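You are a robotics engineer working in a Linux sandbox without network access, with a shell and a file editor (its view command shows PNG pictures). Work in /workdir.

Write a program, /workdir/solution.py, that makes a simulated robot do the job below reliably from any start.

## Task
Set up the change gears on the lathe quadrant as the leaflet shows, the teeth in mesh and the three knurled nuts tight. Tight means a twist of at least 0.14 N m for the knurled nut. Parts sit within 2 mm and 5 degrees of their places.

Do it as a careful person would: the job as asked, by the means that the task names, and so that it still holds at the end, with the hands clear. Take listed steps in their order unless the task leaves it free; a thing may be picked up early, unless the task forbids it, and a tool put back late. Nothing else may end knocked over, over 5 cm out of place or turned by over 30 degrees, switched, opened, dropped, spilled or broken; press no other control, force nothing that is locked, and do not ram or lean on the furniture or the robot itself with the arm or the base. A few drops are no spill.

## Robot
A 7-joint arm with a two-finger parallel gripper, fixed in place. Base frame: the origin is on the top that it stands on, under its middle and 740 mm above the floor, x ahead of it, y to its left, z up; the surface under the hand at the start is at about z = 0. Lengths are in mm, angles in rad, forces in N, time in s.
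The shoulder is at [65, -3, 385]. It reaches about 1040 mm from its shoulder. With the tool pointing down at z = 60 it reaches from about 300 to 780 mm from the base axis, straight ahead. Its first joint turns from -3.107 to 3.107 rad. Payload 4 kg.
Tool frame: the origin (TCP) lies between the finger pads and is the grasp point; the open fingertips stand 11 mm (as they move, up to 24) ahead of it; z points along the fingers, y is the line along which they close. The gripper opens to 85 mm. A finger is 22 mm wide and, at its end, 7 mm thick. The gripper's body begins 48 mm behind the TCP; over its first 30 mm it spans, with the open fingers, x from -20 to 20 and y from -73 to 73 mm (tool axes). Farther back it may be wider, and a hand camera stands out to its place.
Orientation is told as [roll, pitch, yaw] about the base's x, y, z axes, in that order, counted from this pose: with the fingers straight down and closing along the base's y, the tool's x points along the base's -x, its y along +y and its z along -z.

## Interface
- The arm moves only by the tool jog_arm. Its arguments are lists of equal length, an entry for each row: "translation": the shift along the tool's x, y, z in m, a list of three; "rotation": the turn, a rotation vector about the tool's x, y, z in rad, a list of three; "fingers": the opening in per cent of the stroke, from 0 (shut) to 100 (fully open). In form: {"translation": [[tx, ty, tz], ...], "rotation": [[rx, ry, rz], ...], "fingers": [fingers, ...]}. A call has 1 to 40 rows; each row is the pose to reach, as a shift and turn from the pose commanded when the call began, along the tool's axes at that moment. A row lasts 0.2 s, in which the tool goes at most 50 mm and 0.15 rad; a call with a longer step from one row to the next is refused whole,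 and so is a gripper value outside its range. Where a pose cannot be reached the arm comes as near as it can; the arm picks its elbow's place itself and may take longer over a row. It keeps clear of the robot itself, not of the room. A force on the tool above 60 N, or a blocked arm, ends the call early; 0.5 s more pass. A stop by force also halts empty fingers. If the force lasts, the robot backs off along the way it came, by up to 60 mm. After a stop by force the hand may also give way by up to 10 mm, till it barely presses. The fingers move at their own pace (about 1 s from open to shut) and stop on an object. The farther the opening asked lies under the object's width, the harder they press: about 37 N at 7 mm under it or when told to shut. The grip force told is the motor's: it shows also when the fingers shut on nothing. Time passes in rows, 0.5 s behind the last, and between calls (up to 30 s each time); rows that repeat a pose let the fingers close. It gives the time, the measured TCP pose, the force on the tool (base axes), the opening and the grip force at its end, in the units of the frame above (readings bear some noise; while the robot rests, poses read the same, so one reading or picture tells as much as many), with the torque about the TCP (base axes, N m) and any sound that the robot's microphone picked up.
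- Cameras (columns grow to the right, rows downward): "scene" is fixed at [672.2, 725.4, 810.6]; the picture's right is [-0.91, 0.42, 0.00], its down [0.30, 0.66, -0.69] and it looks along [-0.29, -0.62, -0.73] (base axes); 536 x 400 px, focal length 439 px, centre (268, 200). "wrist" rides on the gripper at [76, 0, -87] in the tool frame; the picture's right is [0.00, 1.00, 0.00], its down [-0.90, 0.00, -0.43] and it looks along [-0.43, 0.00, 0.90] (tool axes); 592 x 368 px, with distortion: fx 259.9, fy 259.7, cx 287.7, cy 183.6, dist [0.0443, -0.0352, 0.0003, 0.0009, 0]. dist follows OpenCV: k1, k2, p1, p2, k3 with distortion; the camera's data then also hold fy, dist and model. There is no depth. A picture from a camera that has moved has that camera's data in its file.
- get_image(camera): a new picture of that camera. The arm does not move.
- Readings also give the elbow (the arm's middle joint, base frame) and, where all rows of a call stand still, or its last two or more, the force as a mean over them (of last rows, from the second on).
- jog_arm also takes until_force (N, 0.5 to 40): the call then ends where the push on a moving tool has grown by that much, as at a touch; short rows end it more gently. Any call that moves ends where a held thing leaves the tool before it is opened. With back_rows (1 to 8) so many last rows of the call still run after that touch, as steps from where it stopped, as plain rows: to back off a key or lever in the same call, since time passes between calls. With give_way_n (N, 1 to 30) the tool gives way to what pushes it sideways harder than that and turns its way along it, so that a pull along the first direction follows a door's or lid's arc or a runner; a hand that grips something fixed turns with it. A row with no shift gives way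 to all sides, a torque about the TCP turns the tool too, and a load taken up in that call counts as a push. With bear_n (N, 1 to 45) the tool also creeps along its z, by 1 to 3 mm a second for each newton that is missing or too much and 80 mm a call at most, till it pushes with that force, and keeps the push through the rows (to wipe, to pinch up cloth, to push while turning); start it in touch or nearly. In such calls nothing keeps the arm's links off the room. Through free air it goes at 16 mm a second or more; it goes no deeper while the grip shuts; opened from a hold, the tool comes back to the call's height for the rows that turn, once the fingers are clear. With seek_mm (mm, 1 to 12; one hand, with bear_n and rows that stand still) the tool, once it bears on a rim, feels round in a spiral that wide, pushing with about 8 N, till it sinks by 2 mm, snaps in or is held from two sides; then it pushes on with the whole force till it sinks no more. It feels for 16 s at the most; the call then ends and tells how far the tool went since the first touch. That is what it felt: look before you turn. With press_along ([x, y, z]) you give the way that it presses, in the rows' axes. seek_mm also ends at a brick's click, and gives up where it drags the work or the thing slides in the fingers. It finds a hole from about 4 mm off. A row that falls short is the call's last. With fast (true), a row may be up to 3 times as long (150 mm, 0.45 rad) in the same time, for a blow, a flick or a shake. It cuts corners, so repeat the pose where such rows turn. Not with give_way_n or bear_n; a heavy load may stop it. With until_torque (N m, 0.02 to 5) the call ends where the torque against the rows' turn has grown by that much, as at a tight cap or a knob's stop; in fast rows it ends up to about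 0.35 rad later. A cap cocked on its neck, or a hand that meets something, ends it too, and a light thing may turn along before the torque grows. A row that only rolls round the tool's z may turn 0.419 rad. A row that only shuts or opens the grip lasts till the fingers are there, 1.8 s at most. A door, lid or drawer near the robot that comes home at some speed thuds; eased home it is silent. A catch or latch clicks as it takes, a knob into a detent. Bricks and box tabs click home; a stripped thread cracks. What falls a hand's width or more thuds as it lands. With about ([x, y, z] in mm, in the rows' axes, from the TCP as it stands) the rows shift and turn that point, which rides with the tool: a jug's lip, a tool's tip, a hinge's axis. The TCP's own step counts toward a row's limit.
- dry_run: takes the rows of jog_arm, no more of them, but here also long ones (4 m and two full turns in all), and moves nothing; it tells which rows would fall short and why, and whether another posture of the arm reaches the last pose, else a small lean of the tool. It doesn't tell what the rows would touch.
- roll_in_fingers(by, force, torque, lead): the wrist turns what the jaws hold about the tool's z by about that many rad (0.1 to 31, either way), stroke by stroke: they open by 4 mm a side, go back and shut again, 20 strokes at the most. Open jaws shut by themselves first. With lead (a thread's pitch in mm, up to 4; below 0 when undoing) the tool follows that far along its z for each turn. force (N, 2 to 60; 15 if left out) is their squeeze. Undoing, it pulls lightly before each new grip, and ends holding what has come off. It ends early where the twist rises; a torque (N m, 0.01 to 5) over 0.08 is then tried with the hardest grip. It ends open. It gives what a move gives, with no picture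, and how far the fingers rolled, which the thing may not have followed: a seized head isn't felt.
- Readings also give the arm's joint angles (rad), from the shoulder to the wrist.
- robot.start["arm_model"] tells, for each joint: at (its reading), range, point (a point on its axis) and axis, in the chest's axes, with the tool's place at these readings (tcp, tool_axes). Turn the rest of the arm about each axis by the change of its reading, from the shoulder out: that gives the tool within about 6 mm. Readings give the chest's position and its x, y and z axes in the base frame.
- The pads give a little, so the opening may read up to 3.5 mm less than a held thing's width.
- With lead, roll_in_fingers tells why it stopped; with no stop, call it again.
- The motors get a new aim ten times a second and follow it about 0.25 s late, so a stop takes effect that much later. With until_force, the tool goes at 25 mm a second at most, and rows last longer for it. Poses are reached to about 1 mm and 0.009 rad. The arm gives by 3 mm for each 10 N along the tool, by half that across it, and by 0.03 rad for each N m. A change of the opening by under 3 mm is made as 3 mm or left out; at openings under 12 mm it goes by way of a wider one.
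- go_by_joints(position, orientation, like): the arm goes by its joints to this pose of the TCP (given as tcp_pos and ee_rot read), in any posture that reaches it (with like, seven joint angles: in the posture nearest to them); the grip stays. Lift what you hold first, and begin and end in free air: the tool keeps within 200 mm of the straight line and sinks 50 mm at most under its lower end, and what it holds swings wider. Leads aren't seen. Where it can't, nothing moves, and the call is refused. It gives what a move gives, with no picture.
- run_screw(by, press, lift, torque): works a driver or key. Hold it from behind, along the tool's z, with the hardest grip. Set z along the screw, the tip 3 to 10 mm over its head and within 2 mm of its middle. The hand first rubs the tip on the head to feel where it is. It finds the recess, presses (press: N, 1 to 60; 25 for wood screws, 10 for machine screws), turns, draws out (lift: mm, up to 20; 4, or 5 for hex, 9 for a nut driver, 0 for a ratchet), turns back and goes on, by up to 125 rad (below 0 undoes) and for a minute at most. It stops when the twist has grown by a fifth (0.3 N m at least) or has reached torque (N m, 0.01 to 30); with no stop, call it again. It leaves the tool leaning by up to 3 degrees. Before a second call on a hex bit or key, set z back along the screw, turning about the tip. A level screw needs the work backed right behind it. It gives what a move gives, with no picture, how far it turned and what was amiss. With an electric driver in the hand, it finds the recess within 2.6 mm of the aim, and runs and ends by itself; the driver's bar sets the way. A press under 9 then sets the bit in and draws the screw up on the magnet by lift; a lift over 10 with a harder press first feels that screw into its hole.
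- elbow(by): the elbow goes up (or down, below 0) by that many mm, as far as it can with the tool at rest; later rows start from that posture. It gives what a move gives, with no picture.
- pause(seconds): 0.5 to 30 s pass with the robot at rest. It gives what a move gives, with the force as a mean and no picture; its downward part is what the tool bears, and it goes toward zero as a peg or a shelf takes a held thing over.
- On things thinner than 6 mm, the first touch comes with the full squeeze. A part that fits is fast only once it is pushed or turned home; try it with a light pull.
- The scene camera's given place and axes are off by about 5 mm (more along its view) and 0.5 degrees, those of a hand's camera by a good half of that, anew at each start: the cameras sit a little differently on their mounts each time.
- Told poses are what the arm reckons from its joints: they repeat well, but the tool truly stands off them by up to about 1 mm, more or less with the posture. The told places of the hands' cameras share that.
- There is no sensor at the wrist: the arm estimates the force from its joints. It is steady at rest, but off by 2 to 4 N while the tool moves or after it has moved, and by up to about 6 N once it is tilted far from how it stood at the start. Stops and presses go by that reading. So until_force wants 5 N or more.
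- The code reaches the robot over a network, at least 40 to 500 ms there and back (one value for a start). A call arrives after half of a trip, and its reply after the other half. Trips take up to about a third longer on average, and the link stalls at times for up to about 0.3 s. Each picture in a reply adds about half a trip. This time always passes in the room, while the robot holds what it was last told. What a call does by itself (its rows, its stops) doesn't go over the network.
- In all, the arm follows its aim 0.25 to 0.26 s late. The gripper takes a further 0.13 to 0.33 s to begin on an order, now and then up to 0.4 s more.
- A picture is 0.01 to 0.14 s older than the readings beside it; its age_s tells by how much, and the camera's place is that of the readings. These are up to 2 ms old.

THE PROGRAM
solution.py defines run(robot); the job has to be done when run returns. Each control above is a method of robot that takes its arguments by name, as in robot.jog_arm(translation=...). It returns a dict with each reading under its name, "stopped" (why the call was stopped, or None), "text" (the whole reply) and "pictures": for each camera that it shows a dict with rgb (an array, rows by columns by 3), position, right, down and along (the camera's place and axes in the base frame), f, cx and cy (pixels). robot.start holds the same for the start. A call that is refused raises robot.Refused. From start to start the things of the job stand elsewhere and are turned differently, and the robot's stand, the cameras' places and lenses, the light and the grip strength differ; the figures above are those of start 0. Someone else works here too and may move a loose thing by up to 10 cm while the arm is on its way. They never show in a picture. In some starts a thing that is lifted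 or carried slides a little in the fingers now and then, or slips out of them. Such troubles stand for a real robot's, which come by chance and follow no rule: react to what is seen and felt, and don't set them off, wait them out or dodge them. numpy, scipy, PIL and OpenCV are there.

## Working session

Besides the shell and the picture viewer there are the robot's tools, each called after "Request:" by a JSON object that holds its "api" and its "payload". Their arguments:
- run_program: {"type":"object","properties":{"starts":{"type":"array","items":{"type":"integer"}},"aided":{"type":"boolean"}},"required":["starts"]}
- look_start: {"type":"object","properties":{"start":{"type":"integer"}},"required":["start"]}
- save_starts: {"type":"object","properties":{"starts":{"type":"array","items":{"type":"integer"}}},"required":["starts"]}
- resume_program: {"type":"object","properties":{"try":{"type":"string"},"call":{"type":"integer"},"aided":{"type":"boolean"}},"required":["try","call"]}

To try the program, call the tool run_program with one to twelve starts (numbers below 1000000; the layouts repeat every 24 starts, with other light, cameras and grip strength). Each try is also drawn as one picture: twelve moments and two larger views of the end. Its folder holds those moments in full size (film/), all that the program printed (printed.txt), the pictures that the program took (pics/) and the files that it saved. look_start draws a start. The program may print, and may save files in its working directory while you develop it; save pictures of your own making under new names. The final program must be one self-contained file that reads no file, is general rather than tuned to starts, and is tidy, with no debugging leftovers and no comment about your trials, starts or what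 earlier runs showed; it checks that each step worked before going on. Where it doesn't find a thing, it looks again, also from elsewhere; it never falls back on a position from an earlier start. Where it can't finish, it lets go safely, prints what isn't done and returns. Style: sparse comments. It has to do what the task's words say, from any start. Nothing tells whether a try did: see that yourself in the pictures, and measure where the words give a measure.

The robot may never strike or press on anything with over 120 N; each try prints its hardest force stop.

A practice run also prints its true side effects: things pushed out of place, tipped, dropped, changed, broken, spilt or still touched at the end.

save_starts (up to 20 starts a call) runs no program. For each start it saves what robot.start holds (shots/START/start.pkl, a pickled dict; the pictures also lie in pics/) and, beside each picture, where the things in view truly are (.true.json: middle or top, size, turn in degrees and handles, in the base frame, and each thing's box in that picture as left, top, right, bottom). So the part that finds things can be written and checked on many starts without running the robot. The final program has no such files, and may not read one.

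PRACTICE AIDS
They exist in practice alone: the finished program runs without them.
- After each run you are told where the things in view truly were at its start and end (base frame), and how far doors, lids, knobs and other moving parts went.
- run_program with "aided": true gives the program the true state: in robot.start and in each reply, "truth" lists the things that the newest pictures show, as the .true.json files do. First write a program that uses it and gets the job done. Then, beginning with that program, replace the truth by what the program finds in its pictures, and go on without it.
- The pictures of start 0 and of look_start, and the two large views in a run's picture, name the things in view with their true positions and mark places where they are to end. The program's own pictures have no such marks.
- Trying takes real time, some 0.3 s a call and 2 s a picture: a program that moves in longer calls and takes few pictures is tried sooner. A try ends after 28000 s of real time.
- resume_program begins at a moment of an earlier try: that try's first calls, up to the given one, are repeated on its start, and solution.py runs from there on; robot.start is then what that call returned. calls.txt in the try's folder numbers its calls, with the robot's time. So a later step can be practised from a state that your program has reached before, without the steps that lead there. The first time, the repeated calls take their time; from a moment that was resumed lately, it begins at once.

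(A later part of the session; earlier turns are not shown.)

```bash
cd /workdir && ls && wc -l src/*.py && cat build.sh && cat src/a_base.py src/b_view.py
```

```text
Q.pkl
build.sh
camlib.py
core.py
dv.py
e1.py
e2.py
e3.py
e4.py
e5.py
e6.py
e7.py
e8.py
e9.py
ed.py
ev.sh
fake.py
geo.py
geo4.npy
h_drop.py
h_dry.py
h_nonut.py
kin.py
lib0.py
lib1.py
log.sh
mont.py
pics
runs
shots
solution.py
src
start0
t1.py
t10.py
t11.py
t12.py
t13.py
t14.py
t2.py
t3.py
t4.py
t5.py
t6.py
t7.py
t8.py
t9.py
t9b.py
up.py
v
  167 src/a_base.py
  106 src/b_view.py
  282 src/c_fit.py
  245 src/d_bench.py
  191 src/e_arm.py
  180 src/f_plan.py
  450 src/g_job.py
  129 src/z_debug.py
 1750 total
#!/bin/sh
# build.sh [hookfile] : dev build ; build.sh final : clean build
cd /workdir; cat src/[a-y]_*.py > core.py
if [ "$1" = final ]; then cp core.py solution.py; exit; fi
cat core.py src/z_debug.py > solution.py
echo "HOOK = r'''" >> solution.py; [ -n "$1" ] && cat "$1" >> solution.py; echo "'''" >> solution.py
"""Sets up the change gears on the lathe quadrant, in the order of the leaflet.

Lengths are in mm, angles in rad. The hand's orientation is told by `side`, the
heading of the side that carries its camera, and `lean`, by which the fingers
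point towards that heading instead of straight down.
"""
import functools
import itertools
from dataclasses import dataclass, field

import cv2
import numpy as np
from scipy.optimize import least_squares
from scipy.spatial.transform import Rotation

UP = np.array([0.0, 0.0, 1.0])
FINGERS_DOWN = np.diag([-1.0, 1.0, -1.0])
CAMERA_AT = np.array([76.2, 0.0, -86.9])
CAMERA_AXES = Rotation.from_rotvec([-0.349, -0.349, 1.5423]).as_matrix()
STROKE = 85.0
STAND = ((-116, 116), (-121, 221), (70, 104))
STAND_MARGIN = 22.0

# The quadrant's frame: origin under the middle of its plate, the label towards -y.
STUDS = {"left": (-51.05, -0.9), "middle": (0.1, 10.05), "right": (47.15, -5.25)}
STUD_TIP, THREAD_START = 63.6, 61.5
BUSH_SEAT, LOWER_SEAT, UPPER_SEAT, NUT_SEAT = 26.0, 30.0, 42.0, 55.0
PITCH = 1.25
NUT_TORQUE = 0.25
ABOVE_STUDS = 80.0
KEY_PLAY = 0.05
# Where the camera stands to inspect the quadrant, and the hand's lean there.
STATIONS = (((62, 0, 198), 0.0), ((-25, 58, 230), 0.44), ((-25, -58, 230), 0.44))


@dataclass(frozen=True)
class Kind:
    name: str
    height: float
    bore: float
    radius: float
    reach: float
    grip_height: float = 1.5
    teeth: int = 0


def gear(name, teeth):
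    return Kind(name, 12.0, 9.35, teeth + 2.0, teeth + 2.0, teeth=teeth)


BUSH = Kind("keyed bush", 28.0, 6.15, 9.0, 14.0, grip_height=12.0)
COLLAR = Kind("red spacing collar", 12.0, 9.4, 14.85, 14.85)
NUT = Kind("knurled nut", 16.0, 4.75, 11.55, 12.0, grip_height=3.0)
BLACK = gear("black iron gear", 28)
STEEL = gear("bright steel gear", 24)
BRASS = gear("yellow brass gear", 22)
BROWN = gear("brown fiber gear", 27)
KINDS = (BUSH, COLLAR, NUT, BLACK, STEEL, BRASS, BROWN)

STEPS = ([(BUSH, stud, BUSH_SEAT) for stud in STUDS]
         + [(BLACK, "middle", LOWER_SEAT), (STEEL, "left", LOWER_SEAT), (COLLAR, "right", LOWER_SEAT),
            (BRASS, "middle", UPPER_SEAT), (BROWN, "right", UPPER_SEAT), (COLLAR, "left", UPPER_SEAT)]
         + [(NUT, stud, NUT_SEAT) for stud in STUDS])


# ---------------------------------------------------------------- geometry

def wrap(angle):
    return (angle + np.pi) % (2 * np.pi) - np.pi


def heading(angle):
    angle = np.asarray(angle, float)
    return np.stack([np.cos(angle), np.sin(angle), np.zeros_like(angle)], -1)


def bearing(vector):
    return float(np.arctan2(vector[1], vector[0]))


def turned(vector):
    return Rotation.from_rotvec(vector).as_matrix()


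def spin(angle):
    c, s = np.cos(angle), np.sin(angle)
    return np.array([[c, -s, 0], [s, c, 0], [0, 0, 1.0]])


def nod(angle):
    c, s = np.cos(angle), np.sin(angle)
    return np.array([[c, 0, s], [0, 1.0, 0], [-s, 0, c]])


def hand_axes(side, lean=0.0):
    return spin(side) @ nod(-lean) @ np.diag([1.0, -1.0, -1.0])


def unit(vectors):
    return vectors / (np.linalg.norm(vectors, axis=-1, keepdims=True) + 1e-9)


def shortest_turn(start, end):
    return turned(unit(np.cross(start, end) + [1e-6, 0, 0]) * np.arccos(np.clip(start @ end, -1, 1)))


def lattice(*axes):
    return np.stack(np.meshgrid(*axes, indexing="ij"), -1).astype(float)


def full_turn(count):
    return np.arange(count) * 2 * np.pi / count


@dataclass
class Pose:
    at: np.ndarray
    axes: np.ndarray = field(default_factory=lambda: np.eye(3))

    def __matmul__(self, other):
        return Pose(self.at + self.axes @ other.at, self.axes @ other.axes)

    def inverse(self):
        return Pose(-self.axes.T @ self.at, self.axes.T)

    def outer(self, points):
        return np.asarray(points, float) @ self.axes.T + self.at

    def inner(self, points):
        return (np.asarray(points, float) - self.at) @ self.axes

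    def shifted(self, by):
        return Pose(self.at + by, self.axes)

    def spun(self, angle):
        return Pose(self.at, self.axes @ spin(angle))

    @property
    def tilt(self):
        return float(np.arccos(np.clip(self.axes[2, 2], -1, 1)))

    def near(self, other, distance, angle=np.pi):
        turn = Rotation.from_matrix(self.axes.T @ other.axes).magnitude()
        return np.linalg.norm(self.at - other.at) < distance and turn <= angle

    @property
    def yaw(self):
        return bearing(self.axes[:, 0])


def tool_pose(reading):
    axes = Rotation.from_euler("xyz", reading["ee_rot"]).as_matrix() @ FINGERS_DOWN
    return Pose(np.array(reading["tcp_pos"], float), axes)


def fingertip(gap):
    """How far the fingertips stand ahead of the TCP."""
    return np.sqrt(57.15 ** 2 - (gap / 2 - 5.8) ** 2) - 32.8


def finger_boxes(gap):
    """Boxes (x, y and z ranges in the tool frame) around the finger on the +y side."""
    tip, face = fingertip(gap), gap / 2
    return [((-11, 11), (face, face + 7.5), (tip - 38, tip)),
            ((-8, 8), (face + 7, face + 15), (tip - 40, tip - 6)),
            ((-14, 14), (face + 1, face + 26), (tip - 62, tip - 34)),
            ((-20, 20), (0, max(face + 31, 64)), (-78, -48))]


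# ---------------------------------------------------------------- pictures

def resample(image, pixels, mode=cv2.INTER_LINEAR):
    flat = np.asarray(pixels, np.float32).reshape(-1, 2)
    rows = np.resize(flat, (-(-len(flat) // 512), 512, 2))
    values = cv2.remap(image, rows, None, mode, borderMode=cv2.BORDER_REPLICATE)
    return values.reshape(-1, *image.shape[2:])[:len(flat)].reshape(pixels.shape[:-1] + image.shape[2:])


def tones(rgb):
    """Log brightness, redness and blueness."""
    red, green, blue = np.moveaxis(np.log(rgb + 8.0), -1, 0)
    return np.stack([(red + green + blue) / 3, red - green, blue - green], -1)


class View:
    """A picture with its camera. `mount`, the error of the camera's place, is shared and refined in place."""

    def __init__(self, picture, mount, tool=None, gap=STROKE):
        self.picture, self.tool, self.gap, self.mount = picture, tool, gap, mount
        self.rgb = np.asarray(picture["rgb"], np.float32)
        self.clear = np.zeros(self.rgb.shape[:2], np.float32)
        self.clear[2:-2, 2:-2] = 1
        if tool is not None:
            for box, sign in itertools.product(finger_boxes(gap), (1, -1)):
                self.mask(tool.outer(lattice(*box) * [1, sign, 1]), 2 if mount.any() else 15)
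        tone = tones(cv2.GaussianBlur(self.rgb, (0, 0), 0.6))
        warm = (self.clear > 0) & (tone[..., 1] > 0.05) & (tone[..., 2] < -0.1) & (tone[..., 0] > 4)
        if tool is None:
            rows, columns = np.indices(warm.shape) / np.array(warm.shape)[:, None, None]
            warm &= (abs(rows - 0.6) < 0.2) & (abs(columns - 0.5) < 0.15)
        self.tone = tone - (np.median(tone[warm], 0) if warm.any() else np.float32([4.8, 0.2, -0.3]))

    def hull(self, points):
        return cv2.convexHull(np.int32(np.round(self.project(points))).reshape(-1, 2))

    def mask(self, points, margin):
        cv2.fillConvexPoly(self.clear, self.hull(points), 0)
        cv2.polylines(self.clear, [self.hull(points)], True, 0, margin)

    @property
    def camera(self):
        if self.tool is None:
            axes = np.array([self.picture[name] for name in ("right", "down", "along")], float).T
            return Pose(self.picture["position"] + self.mount, axes)
        return self.tool @ Pose(CAMERA_AT + self.mount[:3], CAMERA_AXES @ turned(self.mount[3:]))

    def project(self, points):
        lens, local = self.picture, self.camera.inner(points)
        x, y = np.moveaxis(local[..., :2] / np.maximum(local[..., 2:], 1.0), -1, 0)
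        k1, k2, p1, p2, k3 = lens.get("dist", np.zeros(5))
        r2 = np.minimum(x * x + y * y, 2.2)
        gain = 1 + r2 * (k1 + r2 * (k2 + r2 * k3))
        u = x * gain + 2 * p1 * x * y + p2 * (r2 + 2 * x * x)
        v = y * gain + p1 * (r2 + 2 * y * y) + 2 * p2 * x * y
        return np.stack([u * lens["f"] + lens["cx"], v * lens.get("fy", lens["f"]) + lens["cy"]], -1)

    def look(self, points):
        """The tones at these points, relative to the bench's, and whether they are in view."""
        pixels = self.project(points)
        return resample(self.tone, pixels), resample(self.clear, pixels) > 0.99

    def pixel_size(self, point):
        return self.camera.inner(point)[..., 2] / self.picture["f"]


def is_bench(tone):
    light, red, blue = np.moveaxis(tone, -1, 0)
    return (light > -0.9) & (light < 0.45) & (abs(red) < 0.1) & (blue > -0.15) & (blue - red < 0.16)


def is_green(tone):
    return (tone[..., 1] < -0.36) & (tone[..., 2] - tone[..., 1] > 0.35) & (tone[..., 0] > -1.2)


def spot_quadrant(view):
    """The rough pose of the quadrant in a picture, or None."""
    cell = 3.0
    plane = lattice(np.arange(-900, 1000, cell), np.arange(-1000, 1000, cell), [BUSH_SEAT])[:, :, 0]
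    tone, seen = view.look(plane)
    green = cv2.morphologyEx(np.uint8(is_green(tone) & seen), cv2.MORPH_CLOSE, np.ones((5, 5)))
    count, labels, stats, _ = cv2.connectedComponentsWithStats(green)
    paint = lattice(np.arange(-60, 58, 6), np.arange(-18, 16, 6), [BUSH_SEAT]).reshape(-1, 3)
    label = lattice(np.arange(-33, 34, 6), [-39.5, -36], [8]).reshape(-1, 3)
    plate = lattice([-84, -78, 78, 84], np.arange(-28, 29, 7), [8]).reshape(-1, 3)
    around = np.vstack([lattice([-102, 102], np.arange(-50, 51, 10), [0]).reshape(-1, 3),
                        lattice(np.arange(-90, 91, 12), [-60, 64], [0]).reshape(-1, 3)])
    best, best_score = None, 2.3
    for index in range(1, count):
        if not 2500 < stats[index, cv2.CC_STAT_AREA] * cell ** 2 < 14000:
            continue
        blob = plane[labels == index] * [1, 1, 0]
        axis = bearing(np.linalg.svd(blob - blob.mean(0), full_matrices=False)[2][0])
        shifts = lattice(np.arange(-15, 16, 3), np.arange(-15, 16, 3), [0]).reshape(-1, 1, 3)
        for yaw in (axis + np.radians(np.arange(-9, 13, 3)) + [[0], [np.pi]]).ravel():
            pose = Pose(blob.mean(0), spin(yaw))
            on_paint, on_label, on_plate, outside = (
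                view.look(pose.outer(points + shifts))[0] for points in (paint, label, plate, around))
            lighter = on_label[..., 0] - np.median(on_plate[..., 0], 1, keepdims=True)
            score = (is_green(on_paint).mean(1) + np.clip(lighter / 0.6, 0, 1).mean(1)
                     + (~is_bench(on_plate) & ~is_green(on_plate)).mean(1) / 2 + is_bench(outside).mean(1))
            if score.max() > best_score:
                best, best_score = Pose(pose.outer(shifts[score.argmax(), 0]), pose.axes), score.max()
    return best
```

```bash
cd /workdir && cat src/c_fit.py
```

```text
# ---------------------------------------------------------------- outlines

def rim(points, outward, along, face):
    """Edge samples: a point, a step off its face, a step along the edge, a spot on the face."""
    return np.stack(np.broadcast_arrays(points, points + outward / 10, points + along / 10, face), 1)


def arc(radius, face_radius, z, angles):
    ray = heading(angles)
    return rim(radius * ray + z * UP, np.sign(radius - face_radius) * ray,
               heading(angles + np.pi / 2), face_radius * ray + z * UP)


def border(corners, z, spacing, inset):
    """Straight edges with their face on the left."""
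    corners = np.array([[x, y, z] for x, y in corners], float)
    edges = []
    for start, end in zip(corners[:-1], corners[1:]):
        length = np.linalg.norm(end - start)
        count, along = max(2, round(length / spacing)), (end - start) / length
        points = start + np.outer((np.arange(count) + 1) / (count + 1), end - start)
        outward = np.cross(along, UP)
        edges.append(rim(points, outward, along, points - inset * outward))
    return np.vstack(edges)


def rectangle(x, y, length, width):
    return [(x + i * length / 2, y + j * width / 2) for i, j in ((-1, -1), (1, -1), (1, 1), (-1, 1), (-1, -1))]


def teeth_outline(kind):
    n, z = kind.teeth, kind.height
    tooth = np.vstack([border([(n - 3.15, -1.83), (n + 1.9, -0.64)], z, 2.5, 1),
                       border([(n + 1.9, 0.64), (n - 3.15, 1.83)], z, 2.5, 1)])
    tooth[:, 3] = [n - 4.4, 0, z]
    tooth = np.vstack([tooth, arc(n - 2.75, n - 4.4, z, np.array([np.pi / n]))])
    return np.vstack([tooth @ spin(angle).T for angle in full_turn(n)])


KEYWAY = border([(8.85, 2.5), (11.7, 2.5), (11.7, -2.5), (8.85, -2.5)], 12.0, 1.0, 1.5)
QUADRANT = np.vstack([border(rectangle(0, 0, 178.8, 94.1), 6.4, 6, 3),
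                      border(rectangle(0.17, -35.8, 74.2, 11.2), 8.0, 2.5, 1.2)])
STUD_TIPS = np.vstack([arc(3.0, 0.5, STUD_TIP, full_turn(16)) + [x, y, 0] for x, y in STUDS.values()])


def hidden_by_barrel(points, eye):
    """Whether a bush's barrel stands between these points and the eye, all in its frame."""
    rise = (BUSH.height - points[..., 2]) / (eye[2] - points[..., 2])
    way = (eye - points)[..., :2] * rise[..., None]
    nearest = np.clip(-(points[..., :2] * way).sum(-1) / ((way * way).sum(-1) + 1e-9), 0, 1)
    return np.linalg.norm(points[..., :2] + nearest[..., None] * way, axis=-1) < BUSH.radius + 0.2


def round_outline(kind, eye):
    """The edges of a part that don't depend on how it is turned."""
    z, around = kind.height, full_turn(48)
    if kind.teeth:
        return np.vstack([arc(kind.bore, 12.6, z, around), arc(14.0, 12.6, z, around[::3])])
    foot = arc(kind.reach - 0.35, 0, 0, around[heading(around) @ eye > kind.reach + 0.2 * eye[2]])
    foot[:, 3] = foot[:, 0] + 2 * UP
    if kind is BUSH:
        flange = arc(13.85, 12.0, 3.9, around)
        return np.vstack([arc(kind.bore, 7.4, z, full_turn(32)), arc(8.3, 7.3, z, full_turn(32)),
                          flange[~hidden_by_barrel(flange[:, 3], eye)], foot])
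    middle = (kind.bore + kind.radius) / 2
    return np.vstack([arc(kind.bore, middle, z, full_turn(32)), arc(kind.radius, middle, z, around), foot])


def full_outline(kind, eye):
    edges = round_outline(kind, eye)
    if kind in (BUSH, NUT):
        return edges
    edges = edges[np.linalg.norm(edges[:, 0, :2] - [kind.bore, 0], axis=1) > 3]
    if kind.teeth:
        edges = np.vstack([edges[np.hypot(*edges[:, 0, :2].T) < 13], teeth_outline(kind)])
    return np.vstack([edges, KEYWAY])


def normals(pixels):
    along = pixels[..., 2, :] - pixels[..., 0, :]
    normal = unit(along[..., ::-1] * [1, -1])
    return normal * np.sign((normal * (pixels[..., 1, :] - pixels[..., 0, :])).sum(-1, keepdims=True))


def evidence(view, edges, reach=1.3):
    """How well the picture shows these edges: about 0 by chance, up to 1."""
    pixels = view.project(edges)
    on, step = pixels[..., 0, :], reach * normals(pixels)
    inside, outside, face = (resample(view.tone, at) for at in (on - step, on + step, pixels[..., 3, :]))
    off_face, on_face = (np.linalg.norm((tone - face) * [1, 2, 2], axis=-1) for tone in (outside, inside))
    seen = resample(view.clear, on) > 0.99
    votes = seen * (off_face - on_face) / (off_face + on_face + 0.15)
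    return votes.sum(-1) / np.maximum(seen.sum(-1), 0.5 * seen.shape[-1])


def best_shift(view, edges, span, step, reach=1.3):
    steps = np.arange(-span, span + 0.01, step)
    shifts = lattice(steps, steps, [0]).reshape(-1, 3)
    return shifts[evidence(view, edges + shifts[:, None, None], reach).argmax()]


def find_edges(view, pixels, span):
    """Where the picture's edges lie beside the expected ones, with their normals and weights."""
    on, normal = pixels[:, 0], normals(pixels)
    steps = np.arange(-span - 1.25, span + 1.3, 0.25)
    profile = resample(view.rgb, on[:, None] + steps[:, None] * normal[:, None], cv2.INTER_CUBIC)
    slope, steps = np.linalg.norm(profile[:, 6:] - profile[:, :-6], axis=2), steps[3:-3]
    before, here, after = slope[:, :-2], slope[:, 1:-1], slope[:, 2:]
    rank = np.sqrt(here) * ((here >= before) & (here > after)) * np.exp(-0.7 * (steps[1:-1] / span) ** 2)
    pick = np.arange(len(on)), rank.argmax(1)
    bend = np.minimum(before[pick] - 2 * here[pick] + after[pick], -1e-6)
    offset = steps[pick[1] + 1] + 0.25 * np.clip((before[pick] - after[pick]) / (2 * bend), -1, 1)
    weight = np.clip(here[pick] / 25 - 0.2, 0, 1) * (rank[pick] > 0) * (resample(view.clear, on) > 0.99)
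    return on + offset[:, None] * normal, normal, weight


def adjust(views, predict, spread, spans, first=None):
    """Fits parameters, expected within `spread` of zero, so that predict's pixels meet the edges."""
    spread = np.append(spread, 0.3)
    values = np.zeros(len(spread))
    for span in spans:
        pixels = predict(values[:-1])
        starts, first = pixels if first is None else first, None
        found, normal, weight = map(np.concatenate, zip(*map(find_edges, views, starts, [span] * len(views))))

        def misses(trial):
            return ((np.concatenate(predict(trial[:-1]))[:, 0] - found) * normal).sum(1) + trial[-1]

        miss = misses(values)
        slopes = np.stack([(misses(values + nudge) - miss) * 100 for nudge in np.diag(spread / 100)], 1)
        change, trust = np.zeros(len(spread)), weight
        for _ in range(6):
            system = slopes.T * (trust / 0.5 ** 2)
            change = np.linalg.solve(system @ slopes + np.eye(len(spread)), -system @ miss - values / spread)
            trust = weight / (1 + ((miss + slopes @ change) / (span / 4)) ** 2)
        values = values + change * spread
    predict(values[:-1])
    return values[:-1], trust.sum() / max(weight.sum(), 1)


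def moved(pose, values, pivot=0.0):
    """The pose shifted and turned along its own axes, about a point on its z."""
    axes = turned(values[3:])
    return pose @ Pose(values[:3] + pivot * (UP - axes[:, 2]), axes)


def level(values):
    return np.array([values[0], values[1], 0, 0, 0, values[2]])


def calibrate(views, quadrant):
    """Refines the wrist camera's mount together with the quadrant's pose."""
    mount, edges = views[0].mount, np.vstack([QUADRANT, STUD_TIPS])
    before = mount.copy()

    def predict(values):
        mount[:] = before + values[3:]
        return [view.project(moved(quadrant, level(values)).outer(edges)) for view in views]

    first = [view.project(quadrant.outer(edges) + best_shift(view, quadrant.outer(QUADRANT), 9, 0.75))
             for view in views]
    values, fit = adjust(views, predict, [5, 5, 0.05] + [3] * 3 + [0.006] * 3, (4, 4, 3, 2, 2, 1.5), first)
    return moved(quadrant, level(values)), fit


def fit_quadrant(view, quadrant, spread, spans):
    edges = np.vstack([QUADRANT, STUD_TIPS])
    values, _ = adjust([view], lambda values: [view.project(moved(quadrant, level(values)).outer(edges))],
                       spread, spans)
    return moved(quadrant, level(values))


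def refit_quadrant(view, quadrant):
    """The quadrant as the arm reckons it in its present posture."""
    return fit_quadrant(view, quadrant, [0.7, 0.7, 0.003], (3, 2, 1.5))


def fit_outline(view, kind, pose, spread, spans=(2.5, 2, 1.5)):
    """Refines a part's pose; `spread` is how far off it may be along and about its own axes."""
    edges, pivot = full_outline(kind, pose.inner(view.camera.at)), kind.height / 2
    values, _ = adjust([view], lambda values: [view.project(moved(pose, values, pivot).outer(edges))],
                       spread, spans)
    pose = moved(pose, values, pivot)
    return pose, float(evidence(view, pose.outer(edges)))


def turns_of(points, angles):
    return np.stack([points @ spin(angle).T for angle in angles])


def keyway_turn(view, kind, pose, angles):
    """By which of these angles the part has to be turned to match its keyway and teeth."""
    score = evidence(view, pose.outer(turns_of(KEYWAY, angles)))
    if kind.teeth:
        score = score + evidence(view, pose.outer(turns_of(teeth_outline(kind), angles)))
    return angles[score.argmax()], score.max()


def tooth_turn(view, kind, pose):
    """Likewise by the teeth alone, within half a tooth."""
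    angles = (full_turn(32) - np.pi) / kind.teeth
    score = evidence(view, pose.outer(turns_of(teeth_outline(kind), angles)))
    return angles[score.argmax()], score.max()


def key_turn(view, pose, angles, bare_from=4.0):
    """Likewise for a bush, by the grey of its key against the bronze."""
    top = lattice([9.7, 10.4], [-1.2, 0, 1.2], [25.0]).reshape(-1, 3)
    front = lattice([11.0], [-1.2, 0, 1.2], np.arange(bare_from + 2, 24, 3)).reshape(-1, 3)
    key, eye = np.vstack([top, front]), pose.inner(view.camera.at)
    facing = np.clip((heading(angles) @ eye - 11) / eye[2] * 2, 0, 1)
    weight = np.where(np.arange(len(key)) < len(top), 1, facing[:, None])
    points = turns_of(key, angles)
    tone, seen = view.look(pose.outer(points))
    weight = weight * seen * ~hidden_by_barrel(points, eye)
    left, right = (tone - view.look(pose.outer(turns_of(key, angles + aside)))[0] for aside in (0.42, -0.42))
    greyer = np.sort([left[..., 2] - left[..., 1], right[..., 2] - right[..., 1]], 0)
    stands_out = np.maximum(np.minimum(left, right), -np.maximum(left, right))[..., 0]
    votes = np.clip(0.7 * greyer[0] + 0.3 * greyer[1], -1, 1) + 0.4 * np.clip(stands_out, 0, 0.5)
    score = (weight * votes).sum(1) / (weight.sum(1) + 2)
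    best = angles[score.argmax()]
    share = np.clip(score - 0.6 * score.max(), 0, None) * (abs(wrap(angles - best)) < 0.3) + 1e-9
    return best + np.average(wrap(angles - best), weights=share), score.max()


def measure(view, kind, guess, span):
    """The pose of a part that stands near the guess, how well it matches, and how clear its key is."""
    pose = Pose(np.array(guess, float))
    size = view.pixel_size(pose.at)
    for reach, step in ((2.0, 1.6 * size), (1.3, 0.6 * size)):
        edges = pose.outer(round_outline(kind, pose.inner(view.camera.at)))
        pose, span = pose.shifted(best_shift(view, edges, span, step, reach)), 2 * size
    clarity = 1.0
    if kind not in (BUSH, NUT):
        turn, clarity = keyway_turn(view, kind, pose, full_turn(360))
        pose = Pose(pose.at, spin(turn))
    pose, match = fit_outline(view, kind, pose, [2, 2, 0.01, 1e-4, 1e-4, 0.1])
    if kind is BUSH:
        turn, clarity = key_turn(view, Pose(pose.at), full_turn(180))
        pose = Pose(pose.at, spin(turn))
    return Pose(pose.at * [1, 1, 0] + guess[2] * UP, spin(pose.yaw)), match, clarity


def fit_in_hand(view, kind, held):
    """A held part's pose in the tool frame; it may have slid or swung between the pads."""
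    edges, pivot = full_outline(kind, (view.tool @ held).inner(view.camera.at)), held.outer(kind.height / 2 * UP)

    def slid(values):
        axes = turned([0, values[3], 0])
        return Pose(values[:3] + pivot - axes @ pivot, axes) @ held.spun(values[4])

    def placed(values):
        return (view.tool @ slid(values)).outer(edges)

    def fit(start, spread):
        first = [view.project(placed(start))]
        values, _ = adjust([view], lambda values: [view.project(placed(values))], spread, (3, 2, 1.5, 1.5), first)
        return values, evidence(view, placed(values))

    starts = lattice(np.arange(-9, 9.1, 0.75), [0], np.arange(-6, 9.1, 3), [-0.2, -0.1, 0, 0.1, 0.2], [0]).reshape(-1, 5)
    start = starts[evidence(view, np.stack([placed(values) for values in starts]), 2.0).argmax()]
    firm, firm_match = fit(np.zeros(5), [0.7, 0.7, 0.1, 0.003, 0.05])
    loose, loose_match = fit(start, [4, 0.7, 4, 0.12, 0.05])
    has_slid = loose_match > firm_match + 0.12 or (abs(firm[0]) > 1.1 and loose_match > firm_match - 0.03)
    pose = slid(loose if has_slid else firm)
    if kind is BUSH:
        turn, clarity = key_turn(view, view.tool @ pose, np.radians(np.arange(-40, 41)))
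        pose = pose.spun(turn * (clarity > 0.25))
    return pose


def height_above_seat(views, kind, seats):
    """How far above its seat a part stands on a stud, and how well it matches there."""
    lifts = np.arange(-3, STUD_TIP - seats[0].at[2] + 1)
    match = 0
    for view, seat in zip(views, seats):
        edges = teeth_outline(kind) if kind.teeth else round_outline(kind, seat.inner(view.camera.at))
        phases = turns_of(edges, full_turn(12) / kind.teeth if kind.teeth else [0])
        match = match + evidence(view, seat.outer(phases) + lifts[:, None, None, None, None] * UP) / len(views)
    return lifts[match.max(1).argmax()], match.max()
```

```bash
cd /workdir && cat src/d_bench.py
```

```text
# ---------------------------------------------------------------- the bench

@dataclass(eq=False)
class Part:
    kind: Kind
    pose: Pose
    score: float = 1.0
    blur: float = 1.0
    askew: bool = False

    @property
    def middle(self):
        return self.pose.outer(self.kind.height / 2 * UP)

    @property
    def points(self):
        kind, ray = self.kind, heading(full_turn(24))
        return self.pose.outer(np.vstack([kind.reach * ray, kind.bore * ray, kind.reach * ray + 4 * UP,
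                                          kind.radius * ray + kind.height * UP]))


def ramp(value, zero, one):
    return np.clip((value - zero) / (one - zero), 0, 1).astype(np.float32)


def colour_maps(tone):
    """For each kind, how much each spot has its colour."""
    light, red, blue = np.moveaxis(tone, -1, 0)
    grey = ramp(blue - red, 0.14, 0.28) * ramp(red, -0.36, -0.28)
    dark = ramp(light, -0.8, -1.2) * ramp(blue - red, -0.1, 0.1)
    return {BUSH: ramp(red - blue, 0.1, 0.3) * ramp(blue, 0.02, -0.06) * ramp(red + blue / 4, -0.2, 0.03),
            COLLAR: ramp(red + blue, 0.2, 0.4) * ramp(red, 0.12, 0.25),
            NUT: grey,
            BLACK: np.maximum(grey * ramp(light, 1.2, -0.2), dark),
            STEEL: grey * ramp(light, -1.4, -0.3),
            BRASS: np.maximum(ramp(blue, -0.08, -0.24), 0.6 * ramp(light, 0.35, 0.5)),
            BROWN: ramp(red + blue, 0.05, 0.14) * ramp(red, 0.0, 0.05) * ramp(red, 0.4, 0.28)}


def face_points(kind):
    radii = np.linspace(kind.bore + 1, kind.teeth - 3 if kind.teeth else kind.radius - 1, 3)
    return (radii[:, None, None] * heading(full_turn(16)) + kind.height * UP).reshape(-1, 3)


def spot_parts(view, quadrant):
    """Loose parts in a picture, roughly, by colour and size."""
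    cell = 1.5
    plane = lattice(np.arange(-540, 640, cell), np.arange(-420, 440, cell), [11.0])[:, :, 0]
    rows, columns = np.nonzero(view.look(quadrant.outer(plane[::8, ::8]))[1])
    if not len(rows):
        return []
    plane = plane[rows.min() * 8:rows.max() * 8 + 8, columns.min() * 8:columns.max() * 8 + 8]
    points = quadrant.outer(plane)
    tone, seen = view.look(points)
    bench = np.float32(is_bench(tone))
    large = cv2.morphologyEx(np.uint8(bench == 0), cv2.MORPH_OPEN, np.ones((49, 49)))
    fixtures = np.zeros_like(view.clear)
    for corners in (quadrant.outer(lattice([-91, 91], [-48.5, 48.5], [0, 8])), lattice(*STAND),
                    quadrant.outer(lattice([-79, 79], [-35, 41], [40, 55])),
                    quadrant.outer(lattice([-64, 60], [-18, 23], [55, 72]))):
        if view.camera.inner(corners)[..., 2].min() > 10:
            cv2.fillConvexPoly(fixtures, view.hull(corners), 1)
    seen = np.float32(seen & (resample(fixtures, view.project(points)) < 0.5))
    distance = np.linalg.norm(lattice(*[np.arange(-30, 31) * cell] * 2), axis=-1)

    def mean(values, inner, outer, least):
        ring = np.float32((distance >= inner) & (distance < outer))
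        total, cover = (cv2.filter2D(image, -1, ring / ring.sum(), borderType=cv2.BORDER_CONSTANT)
                        for image in (values * seen, seen))
        return total / np.maximum(cover, least)

    found = []
    for kind, colour in colour_maps(tone).items():
        edge = kind.teeth - 1.5 if kind.teeth else kind.reach - 1.5
        face = (mean(colour, kind.bore + 1, edge, 0.85) + mean(colour, edge - 3, edge, 0.85)) / 2
        beyond = mean(colour, kind.reach + 1.5, kind.reach + 7, 0.3)
        around = mean(bench, kind.reach + 6, kind.reach + 14, 0.3)
        score = (face - beyond) * ramp(around, 0.1, 0.7) * (1 - large / 2)
        peaks = (score > 0.3) & (score == cv2.dilate(score, np.ones((9, 9))))
        found += [Part(kind, Pose(point * [1, 1, 0]), float(value), view.pixel_size(point))
                  for point, value in zip(points[peaks], score[peaks])]
    parts = []
    for part in sorted(found, key=lambda part: -part.score - 0.1 * bool(part.kind.teeth)):
        if all(np.linalg.norm(part.pose.at - other.pose.at) > part.kind.radius + other.kind.radius - 4
               for other in parts):
            parts.append(part)
    return parts


def new_thing(kind, view, before, points):
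    """How surely a part of this kind covers these points: 0 to 1. `before` is the same view without it."""
    tone, seen = view.look(points)
    colour = colour_maps(tone)[kind]
    if before is None:
        return np.where(seen, np.maximum(colour, 0.6 * ~is_bench(tone)), 0.5)
    old, was_seen = before.look(points)
    light, red, blue = np.moveaxis(tone - old, -1, 0)
    change = np.hypot(np.hypot(red, blue) / 0.13, np.maximum(light / 0.3, -light / 0.6))
    return np.where(seen & was_seen, ramp(change, 0.5, 1.4) * np.maximum(colour, 0.8 * ~is_bench(tone)), 0.5)


def tubes(kind):
    """A part's body as outer radii with their extents along the axis, counted from its middle."""
    half = kind.height / 2
    if kind is BUSH:
        return [(kind.radius, -half, half), (kind.reach, -half, 4 - half)]
    return [(kind.teeth + 0.8 if kind.teeth else kind.radius, -half, half)]


def covers(kind, middles, axes, eye, rays):
    """Which rays from the eye meet the part, for each of several middles and axes."""
    offset = np.float32(eye - middles)
    start, rate = np.float32(offset * axes).sum(1, keepdims=True), np.float32(axes) @ rays.T + 1e-6
    a, b = 1 - rate ** 2 + 1e-6, offset @ rays.T - start * rate
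    c = (offset ** 2).sum(1, keepdims=True) - start ** 2
    met = False
    for radius, low, high in tubes(kind):
        enter, leave = (np.clip((z - start) / rate, 0, 600) for z in (low, high))
        nearest = np.clip(-b / a, np.minimum(enter, leave), np.maximum(enter, leave))
        first, last, least = ((a * t + 2 * b) * t + c for t in (enter, leave, nearest))
        met = met | ((enter != leave) & (least < radius ** 2) & (np.maximum(first, last) > kind.bore ** 2))
    return met


def locate(kind, pairs, centre, on_bench):
    """The pose of a part that lies any way near the centre, by its silhouettes, and how well they fit."""
    steps = np.linspace(-1, 1, 38) * (1.2 * np.hypot(kind.reach, kind.height / 2) + 9)
    patch = centre + lattice(steps, steps, [0]).reshape(-1, 3)
    sights = [(view.camera.at, np.float32(unit(patch - view.camera.at)), new_thing(kind, view, before, patch))
              for view, before in pairs]
    random = np.random.default_rng(0)

    def settled(middles, axes):
        rest = np.max([radius * np.hypot(*axes[:, :2].T) - z * axes[:, 2]
                       for radius, *ends in tubes(kind) for z in ends], 0)
        middles[:, 2] = rest if on_bench else np.maximum(middles[:, 2], rest)
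        return middles, axes, sum(covers(kind, middles, axes, eye, rays) @ np.float32(cue - 0.5)
                                  for eye, rays, cue in sights)

    middles, axes, scores = settled(centre + random.normal(0, 2, (300, 3)), unit(random.normal(size=(300, 3))))
    for count, scale in zip(np.int32(np.geomspace(40, 3, 22)), np.geomspace(1, 0.08, 22)):
        best, young = np.argsort(-scores)[:count], 300 // count
        noise = scale * random.normal(size=(2, count, young, 3))
        noise[:, :, 0] = 0
        middles, axes, scores = settled((middles[best, None] + 3.5 * noise[0]).reshape(-1, 3),
                                        unit(axes[best, None] + 0.25 * noise[1]).reshape(-1, 3))
        winners = np.arange(count) * young + scores.reshape(count, young).argmax(1)
        middles, axes, scores = middles[winners], axes[winners], scores[winners]
    middle, axis = middles[scores.argmax()], axes[scores.argmax()]
    met, cue = np.hstack([(covers(kind, middle[None], axis[None], eye, rays)[0], cue) for eye, rays, cue in sights])
    if kind is not BUSH and axis[2] < 0:
        axis = -axis
    fit = (met * (cue > 0.5)).sum() / max(((met > 0) & (cue != 0.5) | (cue > 0.5)).sum(), 1)
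    return Pose(middle - kind.height / 2 * axis, shortest_turn(UP, axis)), float(fit)


def spot_stray(kind, pairs, quadrant):
    """Roughly where a part lies that has come onto the quadrant between two sets of pictures, or None."""
    cell = 2.5
    space = quadrant.outer(lattice(np.arange(-135, 136, cell), np.arange(-95, 96, cell), np.arange(6, 75, 4)))
    width = 2 * round(0.8 * kind.reach / cell) + 1
    maps = [cv2.blur(np.float32(new_thing(kind, view, before, space)), (width, width)) for view, before in pairs]
    agreed = cv2.blur(np.float32(np.prod(maps, 0)), (3, 3)) ** (1 / len(maps))
    agreed *= (abs(quadrant.inner(space)[..., :2]) < np.array([90, 47]) + kind.reach).all(-1)
    best = np.unravel_index(agreed.argmax(), agreed.shape)
    return space[best] if agreed[best] > 0.3 else None


class Terrain:
    """How high things stand on the bench, on a grid along the quadrant."""

    CELL, HALF = 2.0, np.array([900.0, 700.0])

    def __init__(self, frame):
        self.frame = frame
        x, y = (np.arange(-half, half, 2 * self.CELL) + self.CELL / 2 for half in self.HALF)
        self.grid = frame.outer(lattice(x, y, [0])[:, :, 0])
        self.behind = y > 130
        self.bare = np.zeros(self.grid.shape[:2], bool)
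        self.tight = self.roomy = None

    def learn(self, view):
        tone, seen = view.look(self.grid)
        bare = cv2.morphologyEx(np.uint8(is_bench(tone) & seen), cv2.MORPH_OPEN, np.ones((5, 5)))
        self.bare |= (cv2.erode(bare, np.ones((5, 5))) if view.tool is None else bare) > 0

    def cells(self, points):
        return (self.frame.inner(points)[..., :2] + self.HALF) / self.CELL

    def backdrop(self):
        """Whatever hides the bench behind the quadrant is taken for a leaflet that leans back."""
        covered = cv2.morphologyEx(np.uint8(~self.bare), cv2.MORPH_OPEN, np.ones((19, 19))) * self.behind
        depth = np.zeros(covered.shape, np.float32)
        for row in np.flatnonzero(self.behind):
            depth[:, row] = (depth[:, row - 1] + 2 * self.CELL) * covered[:, row]
        depth = cv2.dilate(depth, np.ones((13, 1))) * cv2.dilate(np.uint8(covered), np.ones((3, 3)))
        heights = np.minimum(2.05 * depth + 10 * (depth > 0), 280).astype(np.float32)
        return cv2.resize(heights, None, fx=2, fy=2, interpolation=cv2.INTER_NEAREST)

    def draw(self, quadrant, parts, trim=0):
        """Puts the robot's stand, the quadrant and these parts on the map; `trim` shrinks the leaflet."""
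        def ring(pose, radius):
            return pose.outer((radius + 1) * heading(full_turn(24)))

        def block(pose, *sides):
            return pose.outer([[x, y, 0] for x, y in rectangle(*sides)])

        def hull(points):
            return cv2.convexHull(np.float32(points[:, :2]))[:, 0]

        base = Pose(np.zeros(3))
        studs = [quadrant @ Pose(np.array([x, y, 0])) for x, y in STUDS.values()]
        shapes = [(lattice(*STAND)[[0, 0, 1, 1], [0, 1, 1, 0], 0], 106), (ring(base.shifted([60, 0, 0]), 56), 480),
                  (ring(base.shifted([-70, 170, 0]), 50), 900), (block(quadrant, 0, 0, 182, 97), 8),
                  (hull(np.vstack([ring(stud, 21) for stud in studs])), BUSH_SEAT)]
        shapes += [(ring(quadrant @ Pose(corner), 7), 15)
                   for corner in lattice([-80, 80], [-37.5, 37.5], [0]).reshape(-1, 3)]
        shapes += [(ring(stud, 6), 67) for stud in studs]
        for part in parts:
            if part.askew:
                shapes += [(hull(part.points), part.points[:, 2].max() + 2)]
            else:
                shapes += [(ring(part.pose, part.kind.radius), part.pose.at[2] + part.kind.height),
                           (ring(part.pose, part.kind.reach), part.pose.at[2] + 4)]
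        things = np.zeros(np.int32(2 * self.HALF / self.CELL), np.float32)
        for corners, height in sorted(shapes, key=lambda shape: shape[1]):
            cells = self.cells(np.pad(corners[:, :2], ((0, 0), (0, 1))))[:, ::-1]
            cv2.fillConvexPoly(things, np.int32(np.round(cells * 16)), float(height), shift=4)
        backdrop, disc = self.backdrop(), cv2.getStructuringElement(cv2.MORPH_ELLIPSE, (11, 11))
        self.tight = np.maximum(things, cv2.erode(backdrop, np.ones((trim + 1, trim + 1))))
        self.roomy = np.maximum(cv2.dilate(np.maximum(things, backdrop), disc), 28) + 7

    def clearance(self, points, heights):
        rows, columns = np.clip(np.int32(self.cells(points) + 0.5), 0, np.array(heights.shape) - 1).T
        off_stand = np.linalg.norm(np.clip(points, *np.transpose(STAND)) - points, axis=1).min() - STAND_MARGIN
        return min(off_stand, (points[:, 2] - heights[rows, columns]).min())

    def free_spots(self, radius):
        """Places where the bench is seen to be bare all around, nearest to the quadrant first."""
        bare = cv2.morphologyEx(np.uint8(self.bare), cv2.MORPH_CLOSE, np.ones((7, 7))) & (self.tight[::2, ::2] == 0)
        room = cv2.distanceTransform(bare, cv2.DIST_L2, 5) * 2 * self.CELL
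        spots = self.grid[::8, ::8][room[::8, ::8] > radius]
        return spots[np.argsort(np.linalg.norm(spots - self.frame.outer([0, -80, 0]), axis=1))]
```

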